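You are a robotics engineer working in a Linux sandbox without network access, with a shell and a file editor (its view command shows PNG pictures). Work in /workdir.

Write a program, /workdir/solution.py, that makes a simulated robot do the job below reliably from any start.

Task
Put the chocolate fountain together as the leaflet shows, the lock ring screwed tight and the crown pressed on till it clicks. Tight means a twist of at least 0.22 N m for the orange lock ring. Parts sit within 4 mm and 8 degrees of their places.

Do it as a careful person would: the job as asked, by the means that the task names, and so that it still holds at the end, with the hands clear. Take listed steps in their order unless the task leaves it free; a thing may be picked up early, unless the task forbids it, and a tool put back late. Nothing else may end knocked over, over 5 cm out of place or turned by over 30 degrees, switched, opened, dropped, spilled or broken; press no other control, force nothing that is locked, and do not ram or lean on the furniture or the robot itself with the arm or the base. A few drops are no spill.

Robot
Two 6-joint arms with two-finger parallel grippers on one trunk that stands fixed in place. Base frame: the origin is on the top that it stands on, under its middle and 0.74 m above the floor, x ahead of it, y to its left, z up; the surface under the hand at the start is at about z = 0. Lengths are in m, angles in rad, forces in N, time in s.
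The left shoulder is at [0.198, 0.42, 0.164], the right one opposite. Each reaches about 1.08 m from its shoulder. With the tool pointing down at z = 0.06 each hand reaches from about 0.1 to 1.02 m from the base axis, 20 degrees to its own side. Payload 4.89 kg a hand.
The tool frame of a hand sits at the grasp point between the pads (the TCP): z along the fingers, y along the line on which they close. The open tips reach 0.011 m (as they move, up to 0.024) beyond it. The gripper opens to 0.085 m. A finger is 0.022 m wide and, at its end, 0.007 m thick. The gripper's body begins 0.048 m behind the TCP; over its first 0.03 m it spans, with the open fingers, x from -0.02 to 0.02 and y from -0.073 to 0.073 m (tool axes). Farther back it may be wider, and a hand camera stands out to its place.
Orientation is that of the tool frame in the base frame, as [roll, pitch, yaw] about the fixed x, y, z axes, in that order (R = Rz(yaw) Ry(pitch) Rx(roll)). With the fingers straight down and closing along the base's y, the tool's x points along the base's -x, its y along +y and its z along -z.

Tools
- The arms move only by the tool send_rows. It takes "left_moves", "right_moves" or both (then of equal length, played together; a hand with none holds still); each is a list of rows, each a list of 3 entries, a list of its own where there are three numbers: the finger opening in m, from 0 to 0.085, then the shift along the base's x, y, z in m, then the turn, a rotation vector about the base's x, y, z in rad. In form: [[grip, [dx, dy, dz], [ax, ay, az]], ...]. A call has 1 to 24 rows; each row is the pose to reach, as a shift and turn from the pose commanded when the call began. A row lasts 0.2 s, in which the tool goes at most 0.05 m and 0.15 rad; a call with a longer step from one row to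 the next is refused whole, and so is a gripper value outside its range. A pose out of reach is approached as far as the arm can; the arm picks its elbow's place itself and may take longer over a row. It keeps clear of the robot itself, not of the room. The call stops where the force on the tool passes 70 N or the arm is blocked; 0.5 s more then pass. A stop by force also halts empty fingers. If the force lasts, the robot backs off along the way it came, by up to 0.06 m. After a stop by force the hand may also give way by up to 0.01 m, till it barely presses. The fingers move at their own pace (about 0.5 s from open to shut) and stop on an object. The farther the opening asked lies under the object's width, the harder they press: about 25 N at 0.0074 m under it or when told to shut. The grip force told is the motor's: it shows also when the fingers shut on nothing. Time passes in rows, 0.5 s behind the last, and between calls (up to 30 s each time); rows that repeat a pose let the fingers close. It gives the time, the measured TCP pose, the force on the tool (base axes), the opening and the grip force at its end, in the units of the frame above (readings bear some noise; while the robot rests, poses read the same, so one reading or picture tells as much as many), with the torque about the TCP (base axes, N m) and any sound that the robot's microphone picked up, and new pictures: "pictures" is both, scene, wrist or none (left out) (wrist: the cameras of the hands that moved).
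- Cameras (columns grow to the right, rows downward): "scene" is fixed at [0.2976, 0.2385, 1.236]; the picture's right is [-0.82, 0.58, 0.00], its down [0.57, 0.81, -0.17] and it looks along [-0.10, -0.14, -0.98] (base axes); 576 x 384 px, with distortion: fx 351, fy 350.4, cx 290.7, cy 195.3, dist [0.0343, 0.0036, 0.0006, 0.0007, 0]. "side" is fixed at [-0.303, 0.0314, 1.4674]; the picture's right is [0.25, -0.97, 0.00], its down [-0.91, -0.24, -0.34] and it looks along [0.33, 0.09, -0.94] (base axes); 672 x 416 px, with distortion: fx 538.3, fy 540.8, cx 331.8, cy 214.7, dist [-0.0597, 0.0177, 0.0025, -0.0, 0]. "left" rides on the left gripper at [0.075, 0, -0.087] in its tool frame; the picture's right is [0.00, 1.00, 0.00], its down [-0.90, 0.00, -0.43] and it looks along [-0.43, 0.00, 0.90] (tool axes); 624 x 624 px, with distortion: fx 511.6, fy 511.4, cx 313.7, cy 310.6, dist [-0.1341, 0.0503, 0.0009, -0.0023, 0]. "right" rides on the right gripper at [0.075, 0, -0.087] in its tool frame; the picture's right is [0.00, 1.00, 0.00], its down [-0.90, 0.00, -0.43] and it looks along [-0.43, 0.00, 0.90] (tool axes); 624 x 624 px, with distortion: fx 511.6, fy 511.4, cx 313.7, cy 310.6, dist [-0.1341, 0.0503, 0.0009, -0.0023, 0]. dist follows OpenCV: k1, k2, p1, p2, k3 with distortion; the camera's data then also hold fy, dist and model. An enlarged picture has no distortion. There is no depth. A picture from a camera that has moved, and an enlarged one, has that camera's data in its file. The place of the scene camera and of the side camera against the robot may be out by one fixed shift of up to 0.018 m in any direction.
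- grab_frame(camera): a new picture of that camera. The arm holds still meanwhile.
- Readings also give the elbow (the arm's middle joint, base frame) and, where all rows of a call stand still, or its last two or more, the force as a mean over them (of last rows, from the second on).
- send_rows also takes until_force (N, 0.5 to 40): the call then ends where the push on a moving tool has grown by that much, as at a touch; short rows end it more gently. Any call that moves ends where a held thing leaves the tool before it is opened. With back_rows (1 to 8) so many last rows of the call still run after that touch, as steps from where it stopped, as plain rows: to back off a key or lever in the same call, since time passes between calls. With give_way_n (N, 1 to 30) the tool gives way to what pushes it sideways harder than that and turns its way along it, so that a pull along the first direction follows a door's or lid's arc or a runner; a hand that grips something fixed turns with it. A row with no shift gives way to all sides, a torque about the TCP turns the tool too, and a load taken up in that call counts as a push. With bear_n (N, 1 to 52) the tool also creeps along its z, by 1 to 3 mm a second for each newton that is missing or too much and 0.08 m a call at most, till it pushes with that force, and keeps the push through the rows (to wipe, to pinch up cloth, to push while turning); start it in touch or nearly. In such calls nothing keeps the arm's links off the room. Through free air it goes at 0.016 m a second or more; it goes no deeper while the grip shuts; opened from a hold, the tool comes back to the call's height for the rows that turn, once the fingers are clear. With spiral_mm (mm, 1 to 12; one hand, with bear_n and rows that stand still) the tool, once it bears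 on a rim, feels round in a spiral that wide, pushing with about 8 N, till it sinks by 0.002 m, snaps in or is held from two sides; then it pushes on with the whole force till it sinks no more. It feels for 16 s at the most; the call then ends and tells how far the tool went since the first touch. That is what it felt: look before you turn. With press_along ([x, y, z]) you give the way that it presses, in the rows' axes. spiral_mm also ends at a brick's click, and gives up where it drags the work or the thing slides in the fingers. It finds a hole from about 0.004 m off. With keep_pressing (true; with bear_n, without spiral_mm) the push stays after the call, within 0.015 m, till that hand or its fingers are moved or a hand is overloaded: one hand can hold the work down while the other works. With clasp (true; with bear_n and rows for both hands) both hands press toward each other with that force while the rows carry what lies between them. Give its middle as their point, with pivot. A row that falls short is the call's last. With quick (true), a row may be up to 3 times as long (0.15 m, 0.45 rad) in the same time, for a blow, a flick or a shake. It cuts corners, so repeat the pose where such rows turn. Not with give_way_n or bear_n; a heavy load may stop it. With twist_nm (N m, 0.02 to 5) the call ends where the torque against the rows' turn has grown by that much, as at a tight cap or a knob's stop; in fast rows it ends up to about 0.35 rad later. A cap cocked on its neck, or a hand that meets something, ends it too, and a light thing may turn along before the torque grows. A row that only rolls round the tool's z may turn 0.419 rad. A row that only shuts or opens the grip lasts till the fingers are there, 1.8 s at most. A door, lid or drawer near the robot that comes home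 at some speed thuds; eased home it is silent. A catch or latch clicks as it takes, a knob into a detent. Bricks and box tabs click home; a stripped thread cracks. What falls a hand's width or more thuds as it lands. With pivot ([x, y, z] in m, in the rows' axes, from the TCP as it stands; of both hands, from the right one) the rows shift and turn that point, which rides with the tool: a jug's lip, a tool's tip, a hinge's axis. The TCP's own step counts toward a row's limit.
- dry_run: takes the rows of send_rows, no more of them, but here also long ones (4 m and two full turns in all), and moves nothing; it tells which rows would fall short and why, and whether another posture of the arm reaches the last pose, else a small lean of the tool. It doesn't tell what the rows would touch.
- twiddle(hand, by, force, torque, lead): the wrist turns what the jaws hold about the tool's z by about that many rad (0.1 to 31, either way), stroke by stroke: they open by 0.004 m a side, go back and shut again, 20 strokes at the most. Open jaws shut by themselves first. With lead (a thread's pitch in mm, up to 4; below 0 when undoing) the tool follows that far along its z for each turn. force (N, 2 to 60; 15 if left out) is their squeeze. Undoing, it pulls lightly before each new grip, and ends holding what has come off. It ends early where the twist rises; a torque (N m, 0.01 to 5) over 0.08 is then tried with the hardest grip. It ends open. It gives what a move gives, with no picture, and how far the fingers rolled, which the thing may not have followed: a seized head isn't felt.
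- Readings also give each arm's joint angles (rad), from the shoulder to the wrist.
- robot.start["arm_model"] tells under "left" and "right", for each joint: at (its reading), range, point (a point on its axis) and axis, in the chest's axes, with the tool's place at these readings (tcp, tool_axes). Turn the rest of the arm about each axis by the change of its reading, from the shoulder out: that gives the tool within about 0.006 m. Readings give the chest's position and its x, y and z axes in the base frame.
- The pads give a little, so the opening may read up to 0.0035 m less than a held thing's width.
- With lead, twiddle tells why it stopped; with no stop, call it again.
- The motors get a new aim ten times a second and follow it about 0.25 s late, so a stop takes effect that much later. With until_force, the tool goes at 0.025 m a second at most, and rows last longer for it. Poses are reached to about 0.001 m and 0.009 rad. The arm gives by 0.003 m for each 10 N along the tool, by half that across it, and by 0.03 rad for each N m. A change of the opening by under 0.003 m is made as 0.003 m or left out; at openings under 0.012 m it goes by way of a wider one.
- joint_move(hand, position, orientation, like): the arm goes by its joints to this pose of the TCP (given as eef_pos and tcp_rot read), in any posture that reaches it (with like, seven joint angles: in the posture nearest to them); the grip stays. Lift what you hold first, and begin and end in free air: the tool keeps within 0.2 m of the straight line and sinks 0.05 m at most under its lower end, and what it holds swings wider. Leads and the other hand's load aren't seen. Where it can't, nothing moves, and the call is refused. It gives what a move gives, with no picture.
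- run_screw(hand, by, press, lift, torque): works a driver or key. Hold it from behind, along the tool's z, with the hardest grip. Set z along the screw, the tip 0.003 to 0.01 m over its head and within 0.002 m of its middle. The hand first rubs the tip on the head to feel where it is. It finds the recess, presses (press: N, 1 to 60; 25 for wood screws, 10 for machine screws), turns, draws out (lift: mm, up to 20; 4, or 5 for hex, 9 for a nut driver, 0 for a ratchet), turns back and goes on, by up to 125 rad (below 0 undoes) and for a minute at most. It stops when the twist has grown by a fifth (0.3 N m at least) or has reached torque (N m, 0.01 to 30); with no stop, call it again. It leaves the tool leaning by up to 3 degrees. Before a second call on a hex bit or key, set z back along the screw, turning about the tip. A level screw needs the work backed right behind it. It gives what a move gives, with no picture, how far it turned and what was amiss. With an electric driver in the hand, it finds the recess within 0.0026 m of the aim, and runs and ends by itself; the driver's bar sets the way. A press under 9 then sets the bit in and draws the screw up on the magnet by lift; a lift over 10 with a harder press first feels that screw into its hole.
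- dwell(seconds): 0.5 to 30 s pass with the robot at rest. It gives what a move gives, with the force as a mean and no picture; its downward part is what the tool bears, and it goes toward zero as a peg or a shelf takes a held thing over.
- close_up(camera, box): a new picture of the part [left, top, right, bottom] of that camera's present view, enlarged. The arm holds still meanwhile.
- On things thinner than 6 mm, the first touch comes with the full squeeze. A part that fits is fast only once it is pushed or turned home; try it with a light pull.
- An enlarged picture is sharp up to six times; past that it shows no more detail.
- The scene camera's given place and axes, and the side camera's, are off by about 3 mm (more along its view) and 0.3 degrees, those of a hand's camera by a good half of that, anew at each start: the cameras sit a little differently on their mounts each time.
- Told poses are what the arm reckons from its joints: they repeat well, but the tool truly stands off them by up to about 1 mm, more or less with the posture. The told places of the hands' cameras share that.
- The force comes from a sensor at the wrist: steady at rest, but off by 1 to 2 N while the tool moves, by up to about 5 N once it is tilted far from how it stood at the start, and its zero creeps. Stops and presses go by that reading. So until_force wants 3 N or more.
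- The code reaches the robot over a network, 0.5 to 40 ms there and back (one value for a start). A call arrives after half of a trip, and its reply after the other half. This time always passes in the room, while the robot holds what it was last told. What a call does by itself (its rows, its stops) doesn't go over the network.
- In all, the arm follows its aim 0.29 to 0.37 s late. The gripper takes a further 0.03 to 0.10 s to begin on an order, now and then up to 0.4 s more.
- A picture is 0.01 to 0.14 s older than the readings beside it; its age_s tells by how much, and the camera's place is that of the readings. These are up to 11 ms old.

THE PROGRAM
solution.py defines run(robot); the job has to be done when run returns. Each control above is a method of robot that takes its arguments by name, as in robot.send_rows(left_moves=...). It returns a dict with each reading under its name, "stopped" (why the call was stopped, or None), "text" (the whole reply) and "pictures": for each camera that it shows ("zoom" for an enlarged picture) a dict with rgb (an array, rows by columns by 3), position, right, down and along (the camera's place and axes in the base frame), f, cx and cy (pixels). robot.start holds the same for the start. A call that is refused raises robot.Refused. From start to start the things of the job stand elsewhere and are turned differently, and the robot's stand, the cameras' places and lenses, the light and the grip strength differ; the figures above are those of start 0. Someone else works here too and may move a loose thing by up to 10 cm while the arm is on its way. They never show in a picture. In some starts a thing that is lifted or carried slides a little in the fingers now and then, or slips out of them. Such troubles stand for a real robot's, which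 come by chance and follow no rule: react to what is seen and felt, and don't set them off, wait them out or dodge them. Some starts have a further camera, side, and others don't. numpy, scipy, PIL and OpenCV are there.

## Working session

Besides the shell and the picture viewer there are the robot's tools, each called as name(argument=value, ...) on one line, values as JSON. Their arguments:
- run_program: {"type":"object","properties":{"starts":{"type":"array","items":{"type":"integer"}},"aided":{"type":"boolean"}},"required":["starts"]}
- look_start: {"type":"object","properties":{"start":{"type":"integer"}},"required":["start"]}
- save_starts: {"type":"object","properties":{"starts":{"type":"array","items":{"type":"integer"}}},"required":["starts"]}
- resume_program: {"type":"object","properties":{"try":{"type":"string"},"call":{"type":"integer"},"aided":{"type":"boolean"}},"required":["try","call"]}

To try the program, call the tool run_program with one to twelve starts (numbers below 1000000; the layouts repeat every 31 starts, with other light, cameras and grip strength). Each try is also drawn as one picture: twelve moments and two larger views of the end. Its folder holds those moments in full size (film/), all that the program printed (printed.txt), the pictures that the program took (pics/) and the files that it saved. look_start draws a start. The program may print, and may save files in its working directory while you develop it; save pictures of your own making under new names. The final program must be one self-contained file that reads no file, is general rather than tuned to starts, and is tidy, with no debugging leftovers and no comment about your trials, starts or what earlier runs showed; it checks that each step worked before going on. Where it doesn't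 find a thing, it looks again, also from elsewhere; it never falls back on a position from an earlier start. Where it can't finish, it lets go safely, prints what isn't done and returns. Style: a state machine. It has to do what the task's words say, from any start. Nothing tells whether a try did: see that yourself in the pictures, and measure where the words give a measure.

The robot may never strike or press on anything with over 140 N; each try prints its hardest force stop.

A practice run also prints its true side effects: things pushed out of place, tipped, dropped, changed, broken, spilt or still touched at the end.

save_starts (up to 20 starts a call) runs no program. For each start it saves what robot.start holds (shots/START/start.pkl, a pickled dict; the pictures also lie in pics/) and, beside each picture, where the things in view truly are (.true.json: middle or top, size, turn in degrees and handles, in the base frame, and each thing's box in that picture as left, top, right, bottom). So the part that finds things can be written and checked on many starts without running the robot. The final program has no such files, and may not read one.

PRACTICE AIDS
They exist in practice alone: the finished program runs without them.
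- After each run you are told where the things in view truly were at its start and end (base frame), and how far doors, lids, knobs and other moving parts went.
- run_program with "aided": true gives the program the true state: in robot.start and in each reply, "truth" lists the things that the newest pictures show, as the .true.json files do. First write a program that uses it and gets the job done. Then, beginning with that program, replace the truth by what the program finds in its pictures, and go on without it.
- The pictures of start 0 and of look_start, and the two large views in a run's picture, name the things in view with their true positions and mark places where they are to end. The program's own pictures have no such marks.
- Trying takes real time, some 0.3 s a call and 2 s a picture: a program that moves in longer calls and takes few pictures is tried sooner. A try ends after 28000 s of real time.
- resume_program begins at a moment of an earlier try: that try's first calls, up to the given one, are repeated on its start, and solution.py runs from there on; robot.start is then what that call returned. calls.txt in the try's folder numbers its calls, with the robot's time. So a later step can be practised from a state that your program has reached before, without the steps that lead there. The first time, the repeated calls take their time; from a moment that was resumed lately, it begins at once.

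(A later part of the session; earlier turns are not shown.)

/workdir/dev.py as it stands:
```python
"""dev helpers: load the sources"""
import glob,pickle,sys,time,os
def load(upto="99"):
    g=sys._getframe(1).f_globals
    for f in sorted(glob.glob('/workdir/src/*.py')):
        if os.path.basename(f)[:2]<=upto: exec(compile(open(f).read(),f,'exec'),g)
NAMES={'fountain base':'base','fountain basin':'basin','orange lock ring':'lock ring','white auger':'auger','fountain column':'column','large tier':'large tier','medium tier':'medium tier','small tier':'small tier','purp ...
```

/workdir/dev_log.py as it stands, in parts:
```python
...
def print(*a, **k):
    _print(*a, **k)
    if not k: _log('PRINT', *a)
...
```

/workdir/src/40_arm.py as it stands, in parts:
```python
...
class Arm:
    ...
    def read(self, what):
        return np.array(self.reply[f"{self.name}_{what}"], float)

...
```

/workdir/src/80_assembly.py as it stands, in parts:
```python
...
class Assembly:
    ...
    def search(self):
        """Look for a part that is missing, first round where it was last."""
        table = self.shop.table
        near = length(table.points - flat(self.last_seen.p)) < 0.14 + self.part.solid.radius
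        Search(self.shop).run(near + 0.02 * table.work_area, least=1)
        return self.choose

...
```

```bash
cd /workdir && cat dev_log.py | head -120; echo ------; head -70 runs/028_start374/log.txt | cut -c1-220
```

```text
# ======== dev hooks
import time as _time, pickle as _pickle, traceback as _tb
np.set_printoptions(suppress=True)
_LOG = open('log.txt', 'w')
def _log(*a): print(*a, file=_LOG, flush=True)
_print = print
def print(*a, **k):
    _print(*a, **k)
    if not k: _log('PRINT', *a)
_NAMES={'fountain base':'base','fountain basin':'basin','orange lock ring':'lock ring','white auger':'auger','fountain column':'column','large tier':'large tier','medium tier':'medium tier','small tier':'small tier','purple crown':'crown'}
class Logged:
    def __init__(s, robot):
        s._r = robot; s.start = robot.start; s.Refused = robot.Refused; s.n = 0; s.truth = {}; s.t = 0
    def __getattr__(s, name):
        f = getattr(s._r, name)
        def call(**kw):
            o = f(**kw); s.n += 1; s.t = o.get('time', s.t)
            h = kw.get('hand') or ('left' if 'left_moves' in kw else 'right')
            rows = kw.get(h + '_moves')
            odd = {k: v for k, v in o.items() if k not in ('text', 'pictures', 'truth', 'time', 'stopped') and not k.startswith(('left_', 'right_', 'chest', 'stopped')) and 'joints allow' not in k and 'hardest press' not in k}
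            opts = {k: v for k, v in kw.items() if not k.endswith('_moves')}
            line = f"  {s.n} t={o.get('time')} {'' if rows else name} {h[0]}{len(rows) if rows else ''} {[round(rows[-1][0]*1000), [round(x*1000,1) for x in rows[-1][1]]] if rows else ''} {opts or ''}"
            if h + '_eef_pos' in o:
                line += f" -> {[round(x*1000,1) for x in o[h+'_eef_pos']]} {o[h+'_tcp_rot']} F{o[h+'_ft_force']} M{o[h+'_moment']} w{o[h+'_grip_width']} g{o[h+'_grip_force']}"
            _log(line.replace(', ', ','), str(o.get('stopped') or '')[:110], odd or '')
            if any('lean' in k or 'ram' in k for k in odd): _print('!!', s.n, odd)
            if any('reach' in k or 'short' in k or 'lean' in k for k in odd): _log('   !!', s.n, odd, o.get(h + '_joint angles'))
            if o.get('truth') and o.get('pictures'): s.truth = {_NAMES.get(t['name'], t['name']): t for t in o['truth']}
            return o
        return call
_R = [None]; _FITS = []
def _wrap_state(name):
    f = getattr(Assembly, name)
    def g(self):
        c0 = _time.process_time()
        extra = ''
        if name == 'approach': extra = f"{self.plan.arm.name} tilt {np.degrees(np.arctan2(self.plan.grip.tool.axis[0], -self.plan.grip.tool.axis[2])):.0f} gap {self.plan.grip.gap} at {self.plan.tool.p.round(3)} spot {self.plan.spot}"
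        _log(f'== {name} {self.part.name} t={_R[0].t} call={_R[0].n} cpu={c0:.0f}', extra)
        return f(self)
    g.__name__ = name
    setattr(Assembly, name, g)
for _n in 'survey choose approach reach grasp set_down carry align insert tighten press inspect recover finish give_up search loosen'.split():
    if hasattr(Assembly, _n): _wrap_state(_n)
def _logfit(who, self, solid, colour, m, ref):
    name = next((p.name for p in LEAFLET_ORDER if p.solid is solid), 'fountain')
    mid = m.pose.outward(solid.height / 2 * UP); t = _R[0].truth.get('base' if name == 'fountain' else name)
    err = '' if t is None else f"true_err {(((m.pose.p if name == 'fountain' else mid) - np.array(t['centre']) * [1, 1, name != 'fountain']) * 1000).round(1)} tilt {t['tilt']}"
    _log(f"   fit#{len(_FITS)} {who} {name} e={m.edges:.2f} c={m.colour:.2f} d={m.doubt * 1000:.2f} p={(m.pose.p * 1000).round(1)} moved={((m.pose.p - ref.p) * 1000).round(1)} lean={np.degrees(m.pose.lean):.1f}", err)
    _FITS.append(dict(who=who, name=name, profiles=solid.profiles, colour=colour, pose=(m.pose.p, m.pose.R), first=(ref.p, ref.R), camera=(self.camera.p, self.camera.R),
        lens=dict(f=self.lens.focal[0], fy=self.lens.focal[1], cx=self.lens.centre[0], cy=self.lens.centre[1], dist=self.lens.distortion),
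        jpg=cv2.imencode('.jpg', self.rgb, [cv2.IMWRITE_JPEG_QUALITY, 97])[1], clear=np.packbits(self.clear), truth=t, call=_R[0].n))
    return m
_lr = View.locate_resting
def _lr2(self, part, pose):
    import sys
    m = _lr(self, part, pose)
    if 'collect' in (sys._getframe(1).f_code.co_name, sys._getframe(2).f_code.co_name): return m
    return _logfit('locate_resting', self, part.solid, part.colour, m, pose)
View.locate_resting = _lr2
_mh = measure_hold
def measure_hold(arm): return _logfit('measure_hold', arm.view(arm.unshaded()), arm.hold.part.solid, arm.hold.part.colour, _mh(arm), arm.held_pose)
_mf = measure_fitted
def measure_fitted(shop, view, part):
    ref = shop.places[BASE].raised(part.seat); return _logfit('measure_fitted', view, part.solid, part.colour, _mf(shop, view, part), ref)
_mfo = match_fountain
def match_fountain(shop, view, parts, shifts):
    ref = shop.places[BASE]; f = stacked(parts); return _logfit('match_fountain', view, f.solid, f.colour, _mfo(shop, view, parts, shifts), ref)
_run_search = Search.run
def _run_search2(self, *a, **k):
    try: _run_search(self, *a, **k)
    finally: _log('   places', {p.name: (q.p * 1000).round().astype(int).tolist() for p, q in self.shop.places.items()}, 'leaflet', self.shop.leaflet and (self.shop.leaflet.p.round(2), self.shop.leaflet.R[:2, 0].round(2)), 'bounds', self.shop.bounds.round(2).tolist())
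Search.run = _run_search2
_cal = calibrate
def calibrate(shop, arm):
    m0 = arm.mount; _cal(shop, arm); d = m0.relate(arm.mount)
    _log('   calibrated', arm.name, (d.p * 1000).round(2), (rotvec_of(d.R) * 1000).round(1), (arm.mount.p * 1000).round(1), 'base', (shop.places[BASE].p * 1000).round(1))
_run = run
def run(robot):
    _R[0] = Logged(robot)
    try: _run(_R[0])
    except Exception: _log(_tb.format_exc()); raise
    finally:
        _log(f'== end t={_R[0].t} calls={_R[0].n} cpu={_time.process_time():.0f}'); _pickle.dump(_FITS, open('fits.pkl', 'wb'))
------
== survey basin t=0 call=0 cpu=0 
  1 t=3.4  l13 [85,[-232.7,182.3,314.9]]  -> [417.0,407.3,600.6] [-3.142,0.0,-2.791] F[-0.1,0.5,-0.7] M[-0.06,0.0,0.0] w0.0852 g0.0  
  2 t=6.4  r11 [85,[-27.2,-320.4,57.2]]  -> [483.0,-552.5,409.0] [3.138,-0.004,2.533] F[0.5,-0.2,-0.2] M[0.05,0.08,0.0] w0.0852 g0.1  
  3 t=10.7  l15 [85,[-128.8,-285.7,-143.6]]  -> [287.9,122.0,457.8] [-3.139,-0.222,2.355] F[0.8,0.3,0.3] M[-0.06,0.1,0.04] w0.0852 g0.1  
  4 t=11.6  l1 [85,[0.0,0.0,0.0]] {'pictures': 'wrist'} -> [288.1,122.0,457.8] [-3.139,-0.22,2.355] F[0.7,0.5,0.3] M[-0.09,0.1,0.04] w0.0852 g0.0  
  5 t=25.6  r10 [85,[-178.4,217.4,49.3]]  -> [304.9,-335.3,458.2] [-3.136,-0.215,3.14] F[0.5,-0.1,0.2] M[0.02,0.07,0.0] w0.0852 g0.1  
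  6 t=26.5  r1 [85,[0.0,0.0,0.0]] {'pictures': 'wrist'} -> [305.1,-335.3,458.1] [-3.138,-0.217,3.138] F[0.3,-0.3,-0.1] M[0.04,0.04,-0.01] w0.0852 g0.0  
  7 t=40.4  l22 [85,[112.0,262.2,-9.9]]  -> [399.6,384.3,447.8] [3.136,0.129,-1.572] F[0.7,0.5,0.9] M[-0.1,0.09,0.02] w0.0852 g0.0  
  8 t=41.3  l1 [85,[0.0,0.0,0.0]] {'pictures': 'wrist'} -> [399.5,384.2,447.7] [3.136,0.131,-1.572] F[0.4,0.3,0.9] M[-0.08,0.05,0.02] w0.0852 g0.0  
  9 t=56.3  r15 [85,[-205.0,219.9,0.2]]  -> [99.6,-115.3,458.1] [-3.136,-0.222,-1.571] F[0.9,-0.6,-0.3] M[0.09,0.16,-0.03] w0.0852 g0.0  
  10 t=57.2  r1 [85,[0.0,0.0,0.0]] {'pictures': 'wrist'} -> [99.8,-115.5,458.1] [-3.138,-0.22,-1.573] F[0.9,-0.7,0.1] M[0.11,0.15,-0.03] w0.0852 g0.1  
  11 t=69.5  r15 [85,[248.0,-59.7,-155.0]]  -> [347.7,-175.8,303.7] [3.14,0.229,-2.617] F[0.4,-1.3,0.3] M[0.17,0.06,0.06] w0.0852 g0.1  
  12 t=70.4  r1 [85,[0.0,0.0,0.0]] {'pictures': 'wrist'} -> [347.5,-175.7,303.5] [-3.141,0.229,-2.617] F[0.7,-1.2,0.3] M[0.15,0.1,0.06] w0.0852 g0.1  
   fit#0 locate_resting auger e=0.77 c=0.97 d=0.41 p=[ 389.4 -154.2    6. ] moved=[-4.  -7.  -0.1] lean=0.0 
  13 t=74.2  l14 [85,[-45.6,-176.3,-149.8]]  -> [354.1,207.4,298.1] [-3.14,0.225,-2.618] F[0.3,-0.7,0.9] M[0.08,0.06,0.02] w0.0852 g0.1  
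  14 t=75.1  l1 [85,[0.0,0.0,0.0]] {'pictures': 'wrist'} -> [354.2,207.4,298.1] [-3.138,0.225,-2.618] F[0.4,-0.4,1.1] M[0.04,0.1,0.02] w0.0852 g0.0  
   fit#1 locate_resting column e=0.77 c=0.06 d=0.28 p=[400.8 233.6   0. ] moved=[ 3.7  0.7 -6. ] lean=0.0 
  15 t=79.3  l16 [85,[62.8,300.0,-59.3]]  -> [417.7,508.1,237.9] [3.142,0.232,-1.046] F[0.6,1.5,1.3] M[-0.25,0.07,0.06] w0.0852 g0.0  
  16 t=80.2  l1 [85,[0.0,0.0,0.0]] {'pictures': 'wrist'} -> [417.7,508.0,238.0] [-3.14,0.232,-1.046] F[0.8,1.4,1.2] M[-0.23,0.1,0.05] w0.0852 g0.1  
   fit#2 locate_resting crown e=0.77 c=0.80 d=0.34 p=[391.  550.6   0. ] moved=[-0.8 -0.   0. ] lean=0.0 
  17 t=82.7  r8 [85,[-90.2,184.6,-32.7]]  -> [257.4,9.5,270.7] [3.14,0.232,-2.089] F[0.1,-1.0,0.9] M[0.13,-0.01,0.04] w0.0852 g0.0  
  18 t=83.6  r1 [85,[0.0,0.0,0.0]] {'pictures': 'wrist'} -> [257.4,9.3,270.6] [3.14,0.234,-2.089] F[0.2,-1.2,0.9] M[0.15,0.02,0.04] w0.0852 g0.0  
   fit#3 locate_resting base e=0.72 c=0.89 d=0.26 p=[283.9  55.2   0.1] moved=[1.7 2.8 0. ] lean=0.0 
  19 t=88.4  l16 [85,[-61.9,147.1,209.9]]  -> [355.6,655.1,448.3] [3.14,0.131,0.0] F[-0.2,0.6,0.3] M[-0.08,-0.03,0.03] w0.0852 g0.0  
  20 t=89.3  l1 [85,[0.0,0.0,0.0]] {'pictures': 'wrist'} -> [355.4,654.9,448.0] [3.141,0.133,0.0] F[-0.7,0.6,0.7] M[-0.08,-0.11,0.03] w0.0852 g0.1  
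  21 t=98.7  r18 [85,[108.3,-176.5,193.3]]  -> [366.0,-167.5,463.9] [2.951,0.051,2.756] F[0.7,-0.8,0.0] M[0.1,0.09,0.04] w0.0852 g0.1  
  22 t=103.0  r18 [85,[-4.7,-206.0,-5.6]]  -> [361.5,-373.3,458.3] [3.14,-0.218,0.785] F[0.7,-0.6,0.1] M[0.09,0.08,0.04] w0.0852 g0.0  
  23 t=103.9  r1 [85,[0.0,0.0,0.0]] {'pictures': 'wrist'} -> [361.5,-373.5,458.3] [3.14,-0.22,0.784] F[0.9,-0.6,0.1] M[0.09,0.11,0.05] w0.0852 g0.0  
  24 t=111.6  l17 [85,[-30.5,-569.7,-0.1]]  -> [324.9,85.1,448.3] [-3.14,0.126,-0.782] F[-0.4,0.4,0.0] M[-0.05,-0.03,0.01] w0.0852 g0.2  
  25 t=112.5  l1 [85,[0.0,0.0,0.0]] {'pictures': 'wrist'} -> [324.9,85.0,448.3] [3.141,0.126,-0.782] F[-0.2,0.6,0.1] M[-0.07,-0.01,0.01] w0.0852 g0.2  
  26 t=118.8  l10 [85,[-224.8,-35.8,8.8]]  -> [100.0,49.6,457.3] [3.141,-0.218,-1.571] F[-0.6,0.7,-0.1] M[-0.08,-0.09,0.04] w0.0852 g0.0  
  27 t=119.7  l1 [85,[0.0,0.0,0.0]] {'pictures': 'wrist'} -> [100.0,49.8,457.3] [3.14,-0.218,-1.569] F[-0.5,0.9,-0.1] M[-0.12,-0.06,0.03] w0.0852 g0.0  
  28 t=125.8  l6 [85,[150.1,4.4,-9.4]]  -> [250.8,53.9,447.6] [3.14,0.129,-1.571] F[-0.2,0.9,0.8] M[-0.15,-0.03,0.01] w0.0852 g0.0  
  29 t=126.7  l1 [85,[0.0,0.0,0.0]] {'pictures': 'wrist'} -> [250.7,54.0,447.6] [3.141,0.129,-1.571] F[0.0,0.9,1.0] M[-0.16,0.0,0.01] w0.0852 g0.1  
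  30 t=133.1  l10 [85,[111.1,144.4,9.4]]  -> [361.5,198.5,457.5] [-3.14,-0.22,-0.789] F[-0.8,-0.1,0.9] M[0.06,-0.1,0.03] w0.0852 g0.1  
  31 t=134.0  l1 [85,[0.0,0.0,0.0]] {'pictures': 'wrist'} -> [361.4,198.5,457.4] [-3.138,-0.22,-0.791] F[-0.7,0.0,1.0] M[0.03,-0.09,0.02] w0.0852 g0.0  
   places {'large tier': [233, -141, 0], 'small tier': [253, -344, 0], 'lock ring': [327, 350, 0], 'medium tier': [458, -318, 0], 'basin': [53, 219, 0], 'auger': [389, -154, 6], 'crown': [391, 551, 0], 'base': [284, 55, 
PRINT basin: can't find the column
== recover basin t=134.0 call=31 cpu=67 
== choose basin t=134.0 call=31 cpu=67 
  32 t=149.8  r16 [85,[72.9,-284.2,-49.6]]  -> [434.5,-657.4,408.7] [-3.142,-0.002,2.272] F[0.3,-0.7,0.4] M[0.08,0.05,0.01] w0.0852 g0.0  
  33 t=154.4  l19 [85,[-25.5,-56.5,1.4]]  -> [335.9,141.6,457.7] [-3.014,-0.002,-2.876] F[-1.1,1.5,-0.3] M[-0.2,-0.14,0.02] w0.0852 g0.0  
  34 t=158.9  l19 [85,[-36.6,-54.0,0.7]]  -> [299.6,87.8,459.4] [-3.08,0.077,1.318] F[-1.0,1.4,0.6] M[-0.19,-0.13,0.03] w0.0852 g0.0  
  35 t=163.4  l19 [85,[-29.2,-32.5,-268.4]]  -> [270.2,54.9,190.9] [3.14,0.133,0.0] F[-0.6,0.5,0.3] M[-0.08,-0.1,0.03] w0.0852 g0.0  
  36 t=164.3  l1 [85,[0.0,0.0,0.0]] {'pictures': 'wrist'} -> [270.3,55.0,191.0] [3.14,0.131,0.002] F[-0.9,0.4,0.4] M[-0.07,-0.14,0.03] w0.0852 g0.1  
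   fit#4 match_fountain fountain e=0.76 c=0.53 d=0.24 p=[283.6  57.5   2.6] moved=[-0.4  2.2  2.5] lean=0.0 
  37 t=168.6  l17 [85,[13.5,-13.3,84.8]]  -> [283.6,41.5,275.6] [-3.14,-0.021,1.567] F[-0.2,1.1,0.6] M[-0.16,-0.02,0.0] w0.0852 g0.0  
  38 t=169.5  l1 [85,[0.0,0.0,0.0]] {'pictures': 'wrist'} -> [283.7,41.5,275.5] [-3.14,-0.021,1.566] F[-0.4,1.3,0.7] M[-0.21,-0.05,0.01] w0.0852 g0.1  
   fit#5 match_fountain fountain e=0.76 c=0.53 d=0.50 p=[280.9  55.6   2.8] moved=[-3.   0.4  2.7] lean=0.0 
  39 t=173.8  l17 [85,[13.8,13.7,-84.5]]  -> [297.6,55.3,191.0] [-3.142,0.126,3.14] F[0.3,1.0,1.0] M[-0.12,0.06,-0.01] w0.0852 g0.0  
  40 t=174.7  l1 [85,[0.0,0.0,0.0]] {'pictures': 'wrist'} -> [297.3,55.4,190.7] [-3.142,0.126,3.138] F[0.4,1.3,1.2] M[-0.19,0.07,-0.01] w0.0852 g0.0  
   fit#6 match_fountain fountain e=0.74 c=0.53 d=0.23 p=[282.3  53.6   2.8] moved=[-1.6 -1.6  2.7] lean=0.0 
  41 t=178.9  l17 [85,[-13.3,13.4,85.1]]  -> [283.8,69.2,275.7] [3.14,-0.016,-1.567] F[-0.3,0.7,1.1] M[-0.08,-0.05,0.0] w0.0852 g0.0  
  42 t=179.8  l1 [85,[0.0,0.0,0.0]] {'pictures': 'wrist'} -> [283.9,69.1,275.7] [3.14,-0.016,-1.567] F[0.1,0.4,0.6] M[-0.05,0.01,-0.01] w0.0852 g0.1  
   fit#7 match_fountain fountain e=0.74 c=0.57 d=0.48 p=[285.6  55.6   2.5] moved=[1.7 0.4 2.4] lean=0.0 
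   calibrated left [ 1.47 -0.6   2.15] [0.8 2.4 0.6] [ 74.9   1.6 -86.4] base [283.1  55.6   0. ]
== approach basin t=179.8 call=42 cpu=76 left tilt -18 gap 0.012 at [0.053 0.215 0.032] spot None
  43 t=184.1  l17 [72,[-151.0,66.8,2.7]]  -> [133.0,135.5,278.7] [2.984,-0.072,2.921] F[0.2,0.3,1.0] M[-0.05,0.01,0.01] w0.0725 g0.1  
  44 t=188.2  l17 [72,[-80.2,79.5,-162.1]]  -> [52.3,215.9,117.0] [3.141,-0.318,1.574] F[0.5,0.1,1.1] M[-0.06,0.07,0.02] w0.0725 g0.1  
  45 t=189.1  l1 [72,[0.0,0.0,0.0]] {'pictures': 'wrist'} -> [52.3,215.7,117.1] [3.14,-0.316,1.576] F[0.6,0.4,1.4] M[-0.11,0.07,0.02] w0.0725 g0.0  
   fit#8 locate_resting basin e=0.96 c=0.79 d=0.12 p=[ 53.2 217.1   0.4] moved=[ 0.4 -1.6  0.3] lean=0.0 
== reach basin t=189.1 call=45 cpu=76 
  46 t=191.0  l5 [72,[0.9,-2.4,-53.2]]  -> [53.4,213.0,63.6] [3.142,-0.318,1.567] F[0.6,0.3,0.8] M[-0.07,0.07,0.03] w0.0725 g0.1  
  47 t=193.5  l9 [72,[-0.2,0.3,-31.6]] {'until_force': 5} -> [53.7,213.1,31.8] [3.141,-0.31,1.576] F[0.4,0.3,1.0] M[-0.08,0.05,0.02] w0.0725 g0.0  
  48 t=194.4  l1 [72,[0.0,0.0,0.0]] {'pictures': 'wrist'} -> [53.7,213.1,31.9] [3.141,-0.309,1.576] F[0.7,0.5,1.2] M[-0.13,0.09,0.02] w0.0725 g0.0  
   fit#9 locate_resting basin e=0.84 c=0.61 d=0.07 p=[ 52.9 217.2   0.5] moved=[-0.3  0.1  0.1] lean=0.0 
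== grasp basin t=194.4 call=48 cpu=76 
  49 t=196.1  l2 [0,[0.0,0.0,0.0]]  -> [53.6,213.1,31.9] [3.141,-0.309,1.578] F[1.0,0.0,0.8] M[-0.07,0.14,0.05] w0.0473 g39.5  
  50 t=198.2  l7 [0,[0.0,0.0,35.0]]  -> [53.4,213.7,66.8] [-3.141,-0.311,1.576] F[-0.2,0.4,-1.8] M[-0.05,-0.05,-0.05] w0.0473 g39.9  
  51 t=199.8  l5 [0,[0.2,-0.6,50.1]]  -> [53.6,212.6,116.3] [3.142,-0.309,1.576] F[0.5,1.3,-0.7] M[-0.23,0.07,-0.01] w0.0473 g39.7  
```

```bash
cd /workdir && grep -n -B25 -A12 "finds no way" runs/028_start401/log.txt | cut -c1-220 | head -80; cat runs/028_start401/printed.txt | head -40
```

```text
53-  37 t=131.8  l1 [0,[0.0,0.0,0.0]] {'pictures': 'wrist'} -> [454.1,42.2,110.0] [3.135,-0.73,2.094] F[0.1,-0.2,-0.8] M[0.1,0.05,0.0] w0.0531 g29.7  
54-   fit#8 measure_hold lock ring e=0.91 c=0.92 d=0.18 p=[450.   49.7  84.7] moved=[-0.1  0.3 -0.1] lean=0.3 
55-  38 t=133.7  l5 [0,[0.1,0.4,-44.7]]  -> [454.2,42.9,65.1] [-3.136,-0.73,2.087] F[-0.3,-0.3,-0.5] M[0.1,-0.04,-0.04] w0.0531 g29.6  
56-  39 t=136.3  l10 [0,[-0.0,-0.3,-31.8]] {'until_force': 5} -> [454.2,42.8,33.0] [-3.136,-0.73,2.087] F[-0.6,-0.3,-0.1] M[0.07,-0.07,-0.04] w0.0531 g29.7  
57-  40 t=139.0  l11 [0,[-0.0,-0.2,-10.7]] {'until_force': 3} -> [454.2,42.5,25.3] [3.138,-0.73,2.085] F[0.0,-0.8,1.2] M[0.13,0.0,-0.02] w0.0531 g29.3 stopped in row 11 (left hand): the force on the tool changed by as mu
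58-  41 t=140.2  l2 [78,[0.0,0.0,0.0]]  -> [454.2,42.4,25.3] [3.138,-0.73,2.085] F[-0.2,-0.6,0.4] M[0.06,-0.05,-0.02] w0.0784 g0.0  
59-  42 t=142.0  l6 [78,[0.0,0.0,60.0]]  -> [454.4,42.8,84.7] [3.138,-0.73,2.085] F[0.0,-0.3,0.2] M[0.04,-0.03,-0.01] w0.0784 g0.1  
60-== choose lock ring t=142.0 call=42 cpu=41 
61-  43 t=161.0  l14 [78,[86.5,169.2,334.5]]  -> [540.9,212.1,419.6] [3.075,-0.543,2.63] F[0.2,-0.4,-0.3] M[0.09,0.0,0.0] w0.0784 g0.1  
62-  44 t=164.4  l14 [78,[-106.5,445.6,-10.9]]  -> [434.4,657.9,408.0] [3.138,0.003,-2.267] F[0.4,-0.1,0.0] M[0.01,0.06,-0.01] w0.0784 g0.1  
63-  45 t=168.5  r17 [85,[-50.0,484.2,-4.6]]  -> [432.4,-68.0,403.4] [3.016,0.213,-2.023] F[-0.6,-0.3,0.1] M[0.04,-0.09,0.0] w0.0851 g0.1  
64-  46 t=172.5  r17 [85,[-324.5,205.2,-180.7]]  -> [108.1,137.3,223.0] [3.136,0.434,-0.789] F[-1.3,-0.7,-0.6] M[0.12,-0.12,-0.04] w0.0851 g0.2  
65-  47 t=173.3  r1 [85,[0.0,0.0,0.0]] {'pictures': 'wrist'} -> [108.1,137.3,223.4] [3.138,0.433,-0.789] F[-1.3,-0.8,-0.6] M[0.14,-0.1,-0.04] w0.0851 g0.1  
66-   fit#9 match_fountain fountain e=0.79 c=0.85 d=0.31 p=[ 75.3 171.4   2.6] moved=[ 1.1 -0.5  2.6] lean=0.0 
67-  48 t=175.5  r7 [85,[-22.1,-12.3,-0.7]]  -> [85.8,124.9,222.8] [-3.14,0.433,-1.307] F[-2.1,-0.3,-0.5] M[0.08,-0.25,-0.09] w0.0851 g0.1  
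68-  49 t=176.3  r1 [85,[0.0,0.0,0.0]] {'pictures': 'wrist'} -> [85.8,124.8,222.8] [-3.14,0.433,-1.306] F[-2.2,-0.1,-0.4] M[0.04,-0.26,-0.1] w0.0851 g0.2  
69-   fit#10 match_fountain fountain e=0.81 c=0.92 d=0.31 p=[ 75.  171.    2.7] moved=[ 0.8 -0.9  2.7] lean=0.0 
70-  50 t=178.4  r6 [85,[-12.3,59.8,-30.2]]  -> [73.7,184.7,192.2] [3.14,0.129,-1.571] F[-0.6,0.1,-0.1] M[-0.01,-0.08,0.03] w0.0851 g0.0  
71-  51 t=179.2  r1 [85,[0.0,0.0,0.0]] {'pictures': 'wrist'} -> [73.8,184.7,192.5] [3.14,0.131,-1.569] F[-0.4,0.1,-0.4] M[-0.02,-0.04,0.03] w0.0851 g0.1  
72-   fit#11 match_fountain fountain e=0.82 c=0.91 d=0.22 p=[ 74.6 171.6   2.8] moved=[ 0.4 -0.3  2.8] lean=0.0 
73-  52 t=184.3  r21 [85,[-41.1,12.0,30.2]]  -> [32.4,196.5,222.1] [-3.138,0.433,2.62] F[1.4,0.6,-0.5] M[-0.1,0.12,-0.06] w0.0851 g0.1  
74-  53 t=185.1  r1 [85,[0.0,0.0,0.0]] {'pictures': 'wrist'} -> [32.6,196.4,222.3] [-3.138,0.431,2.621] F[1.3,0.6,-0.3] M[-0.1,0.14,-0.07] w0.0851 g0.2  
75-   fit#12 match_fountain fountain e=0.77 c=0.90 d=0.31 p=[ 73.2 172.2   2.5] moved=[-1.   0.3  2.5] lean=0.0 
76-   calibrated right [ 0.24 -0.9   2.2 ] [0.2 0.4 0.1] [ 74.6  -0.5 -84.6] base [ 74.3 172.    0. ]
77-== approach basin t=185.1 call=53 cpu=57 right tilt -28 gap 0.012 at [0.334 0.453 0.032] spot None
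78:PRINT basin: the right arm finds no way
79-== recover basin t=185.1 call=53 cpu=58 
80-  54 t=186.9  r2 [72,[0.0,0.0,0.0]]  -> [32.6,196.4,222.3] [-3.138,0.431,2.621] F[1.1,0.5,-0.5] M[-0.09,0.1,-0.05] w0.072 g0.1  
81-  55 t=188.3  r7 [72,[0.0,0.0,85.0]]  -> [32.4,196.7,260.5] [-3.138,0.431,2.621] F[1.5,0.7,-1.1] M[-0.14,0.12,-0.08] w0.072 g0.1  {'right hand out of reach, approached as far as the arm can': 'row 4 (row 4: the arm wo
82-   !! 55 {'right hand out of reach, approached as far as the arm can': 'row 4 (row 4: the arm would meet the other arm; short by 0.012 m and 0.0 rad)'} [1.541, 0.429, 0.0, 1.265, 1.478, 1.946, 2.103]
83-  56 t=189.7  r4 [72,[0.2,-0.3,-31.1]]  -> [33.0,195.9,229.5] [-3.138,0.431,2.621] F[1.3,1.2,-0.1] M[-0.17,0.14,-0.09] w0.072 g0.0  
84-== choose basin t=189.7 call=56 cpu=58 
85-  57 t=224.3  r20 [72,[312.0,-400.8,371.2]]  -> [344.5,-204.8,600.7] [3.138,-0.003,-2.883] F[0.7,0.3,-1.0] M[-0.06,0.13,0.01] w0.072 g0.1  
86-== approach basin t=224.3 call=57 cpu=104 left tilt -9 gap 0.012 at [0.334 0.459 0.031] spot [0.3 0.2 0. ]
87-  58 t=228.2  l15 [72,[-100.4,-198.6,-292.4]]  -> [333.7,458.5,116.7] [3.138,-0.153,-2.622] F[0.5,-0.2,0.8] M[0.05,0.03,-0.01] w0.0725 g0.1  
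88-  59 t=229.0  l1 [72,[0.0,0.0,0.0]] {'pictures': 'wrist'} -> [333.7,458.9,116.8] [3.138,-0.153,-2.622] F[1.0,-0.3,0.5] M[0.05,0.1,-0.02] w0.0725 g0.1  
89-   fit#13 locate_resting basin e=0.94 c=0.99 d=0.11 p=[329.2 457.   -0.2] moved=[-1.9 -0.6 -0.2] lean=0.0 
90-== reach basin t=229.0 call=59 cpu=104 
basin: the right arm finds no way
basin: fitted, +0.7 mm and 0.0 degrees off its seat
lock ring: fitted, +0.3 mm and 0.1 degrees off its seat
auger: fitted, +0.3 mm and 0.2 degrees off its seat
column: fitted, +0.9 mm and 0.3 degrees off its seat
large tier: fitted, +0.6 mm and 0.8 degrees off its seat
medium tier: the right arm was stopped: stopped in row 5 (right hand): the held thing left the tool; the commanded pose is now the measured one
medium tier: the right arm was stopped: stopped in row 5 (right hand): the held thing left the tool; the commanded pose is now the measured one
medium tier: the right arm was stopped: stopped in row 19 (right hand): the held thing left the tool; the commanded pose is now the measured one
medium tier: fitted, +0.9 mm and 1.1 degrees off its seat
small tier: fitted, +1.0 mm and 1.0 degrees off its seat
crown: fitted, +0.1 mm and 0.2 degrees off its seat
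The fountain is put together.
```

```bash
cd /workdir && cat show.py | head -40; grep -n "column" runs/028_start374/log.txt | cut -c1-200 | head -20; python3 show.py 028_start374:1 028_start374:1f
```

```text
"""show.py run:idx ... -> m.png overlays of logged fits"""
from dev import *;load('60')
def getfit(run,i,_c={}):
    if run not in _c: _c[run]=pickle.load(open(f'runs/{run}/fits.pkl','rb'))
    f=_c[run][i];rgb=cv2.imdecode(f['jpg'],1)
    return f,View(Lens(dict(f['lens'],rgb=rgb)),Pose(*f['camera']),rgb,np.unpackbits(f['clear']).reshape(624,624)>0)
def draw(v,solid,pose,size=420,crop=True,label=''):
    im=v.rgb.copy();im[~v.clear]=im[~v.clear]*[.7,.7,1.]
    px=v.project(v._outline(solid,pose,4)[0]);ok=px[(px>0).all(1)&(px<624).all(1)]
    if crop and len(ok):
        c=(ok.max(0)+ok.min(0))/2;r=int(min(312,np.ptp(ok,axis=0).max()/2+25));x0,y0=np.clip(c-r,0,624-2*r).astype(int)
    else: r=312;x0=y0=0
    k=size/(2*r);im=cv2.resize(im[y0:y0+2*r,x0:x0+2*r],(size,size),interpolation=cv2.INTER_CUBIC)
    for p in (px-[x0,y0]+.5)*k-.5:
        if 0<=p[0]<size-1 and 0<=p[1]<size-1: im[int(p[1]+.5),int(p[0]+.5):int(p[0]+2.5)]=(255,0,0)
    cv2.putText(im,label,(3,14),0,.45,(255,255,0));return im
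def sheet(ims,n=3):
    while len(ims)%n and len(ims)>n: ims.append(0*ims[0])
    cv2.imwrite('m.png',np.vstack([np.hstack(ims[i:i+n]) for i in range(0,len(ims),n)])[...,::-1])
if __name__=='__main__':
    ims=[]
    for a in sys.argv[1:]:
        run,i=a.split(':');f,v=getfit(run,int(i.rstrip('f')));ims.append(draw(v,Solid(f['profiles']),Pose(*f['pose']),crop=i[-1]!='f',label=a))
    sheet(ims)
17:   fit#1 locate_resting column e=0.77 c=0.06 d=0.28 p=[400.8 233.6   0. ] moved=[ 3.7  0.7 -6. ] lean=0.0 
38:PRINT basin: can't find the column
169:== survey column t=365.9 call=103 cpu=87 
182:   fit#30 locate_resting column e=0.89 c=0.82 d=0.27 p=[398.5 236.4   0. ] moved=[1.5 1.8 0. ] lean=0.0 
183:   places {'large tier': [233, -141, 0], 'small tier': [253, -344, 0], 'medium tier': [458, -318, 0], 'crown': [391, 551, 0], 'base': [282, 56, 0], 'column': [398, 236, 0]} leaflet (array([0.49, 0
184:== choose column t=412.6 call=115 cpu=101 
187:== approach column t=422.1 call=117 cpu=103 left tilt 9 gap 0.012 at [0.397 0.233 0.137] spot None
190:   fit#31 locate_resting column e=0.82 c=0.22 d=0.23 p=[399.1 235.9   0. ] moved=[ 0.6 -0.6  0. ] lean=0.0 
191:== reach column t=426.1 call=119 cpu=103 
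195:   fit#32 locate_resting column e=0.80 c=-0.12 d=0.16 p=[398.9 235.7   0.2] moved=[-0.3 -0.1  0.2] lean=0.0 
196:== grasp column t=431.5 call=122 cpu=103 
200:== carry column t=436.9 call=125 cpu=103 
202:== align column t=439.9 call=126 cpu=104 
204:   fit#33 measure_hold column e=0.80 c=0.18 d=0.26 p=[299.4  65.5 228.9] moved=[-0.4  0.1 -0.2] lean=0.2 
206:== insert column t=440.8 call=127 cpu=104 
215:== inspect column t=460.6 call=135 cpu=104 
219:   fit#36 measure_fitted column e=0.81 c=0.11 d=0.66 p=[282.8  55.2  71.9] moved=[-0.2 -0.5 -0.1] lean=0.3 
220:PRINT column: fitted, -0.1 mm and 0.3 degrees off its seat
221:== choose column t=464.1 call=137 cpu=105 
```

View /workdir/m.png

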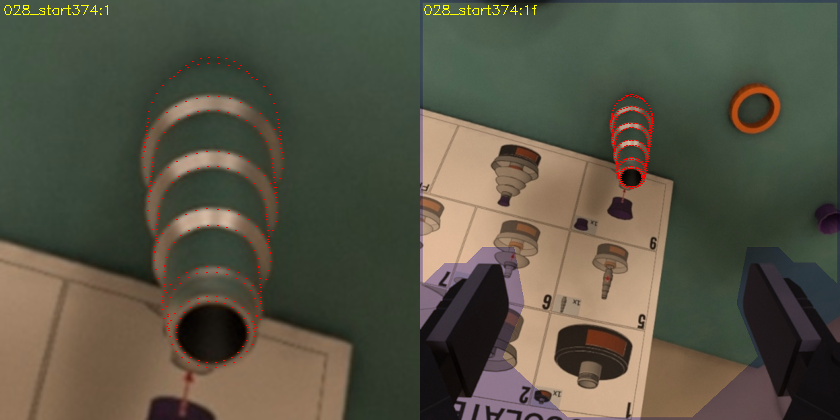

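```bash
cd /workdir && python3 - <<'E'
import re,glob
rows=[]
for f in sorted(glob.glob('runs/0[12]*/log.txt')):
    st=None
    for l in open(f):
        if l.startswith('=='): st=l.split()[1]
        m=re.search(r'fit#(\d+) locate_resting (.*?) e=([-\d.]+) c=([-\d.]+) .*lean=([\d.]+)(.*)',l)
        if m and st in('survey','search'):
            e,c=float(m[3]),float(m[4])
            if e>0.6 and e+.5*c<=0.9: rows.append((f[5:-8],m[1],m[2],e,c,m[5],m[6][:50]))
for r in rows: print(*r)
E
```

```text
027_start335 1 column 0.81 0.18 0.0  
028_start374 1 column 0.77 0.06 0.0  
```

```bash
cd /workdir && cat ed.py && sed -n '1,20p' src/15_vision.py && awk 'length>120{print FILENAME":"FNR": "length}' src/*.py && cat src/*.py > /tmp/all.py && python3 - <<'E'
import ast,collections,re
src=open('/tmp/all.py').read();t=ast.parse(src)
names=collections.Counter(re.findall(r'[A-Za-z_][A-Za-z_0-9]*',src))
defs=set()
for n in ast.walk(t):
    if isinstance(n,(ast.FunctionDef,ast.ClassDef)): defs.add(n.name)
    if isinstance(n,(ast.Import,ast.ImportFrom)):
        for a in n.names: defs.add(a.asname or a.name)
    if isinstance(n,ast.Name) and isinstance(n.ctx,ast.Store): defs.add(n.id)
    if isinstance(n,ast.Attribute) and isinstance(n.ctx,ast.Store): defs.add(n.attr)
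    if isinstance(n,ast.arg): defs.add(n.arg)
print([d for d in defs if names[d]<2])
# unused locals / args per function
for f in ast.walk(t):
    if isinstance(f,ast.FunctionDef):
        st={n.id for n in ast.walk(f) if isinstance(n,ast.Name) and isinstance(n.ctx,ast.Store)}|{a.arg for a in f.args.args}
        ld={n.id for n in ast.walk(f) if isinstance(n,ast.Name) and isinstance(n.ctx,ast.Load)}
        u=st-ld-{'_','self'}
        if u: print(f.name,u)
E
```

```text
def sub(f,a,b,n=1):
    s=open(f).read(); assert s.count(a)>=1,(f,a); open(f,'w').write(s.replace(a,b) if n==0 else s.replace(a,b,n))


# ------------------------------------------------------------------------------------------------------ seeing

FOUND = 0.85                # the least merit of a match that is taken for real from close by


class Lens:
    def __init__(self, picture):
        self.focal = np.array([picture["f"], picture.get("fy", picture["f"])])
        self.centre = np.array([picture["cx"], picture["cy"]])
        self.distortion = np.array(picture.get("dist", np.zeros(5)), float)
        self.shape = picture["rgb"].shape[:2]

    def project(self, points):
        """The pixels (column, row) of points in the camera's axes."""
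        x, y = np.moveaxis(np.clip(points[..., :2] / np.maximum(points[..., 2:], 1e-6), -1.3, 1.3), -1, 0)
        k1, k2, p1, p2, k3 = self.distortion
        r2 = x * x + y * y
        stretch = 1 + r2 * (k1 + r2 * (k2 + r2 * k3))
src/15_vision.py:21: 123
src/20_robot_model.py:12: 123
src/50_table.py:65: 132
src/50_table.py:119: 121
src/50_table.py:206: 126
src/50_table.py:211: 121
src/50_table.py:221: 125
src/60_grips.py:39: 123
src/70_measure.py:108: 121
src/80_assembly.py:284: 125
src/80_assembly.py:329: 125
[]
```

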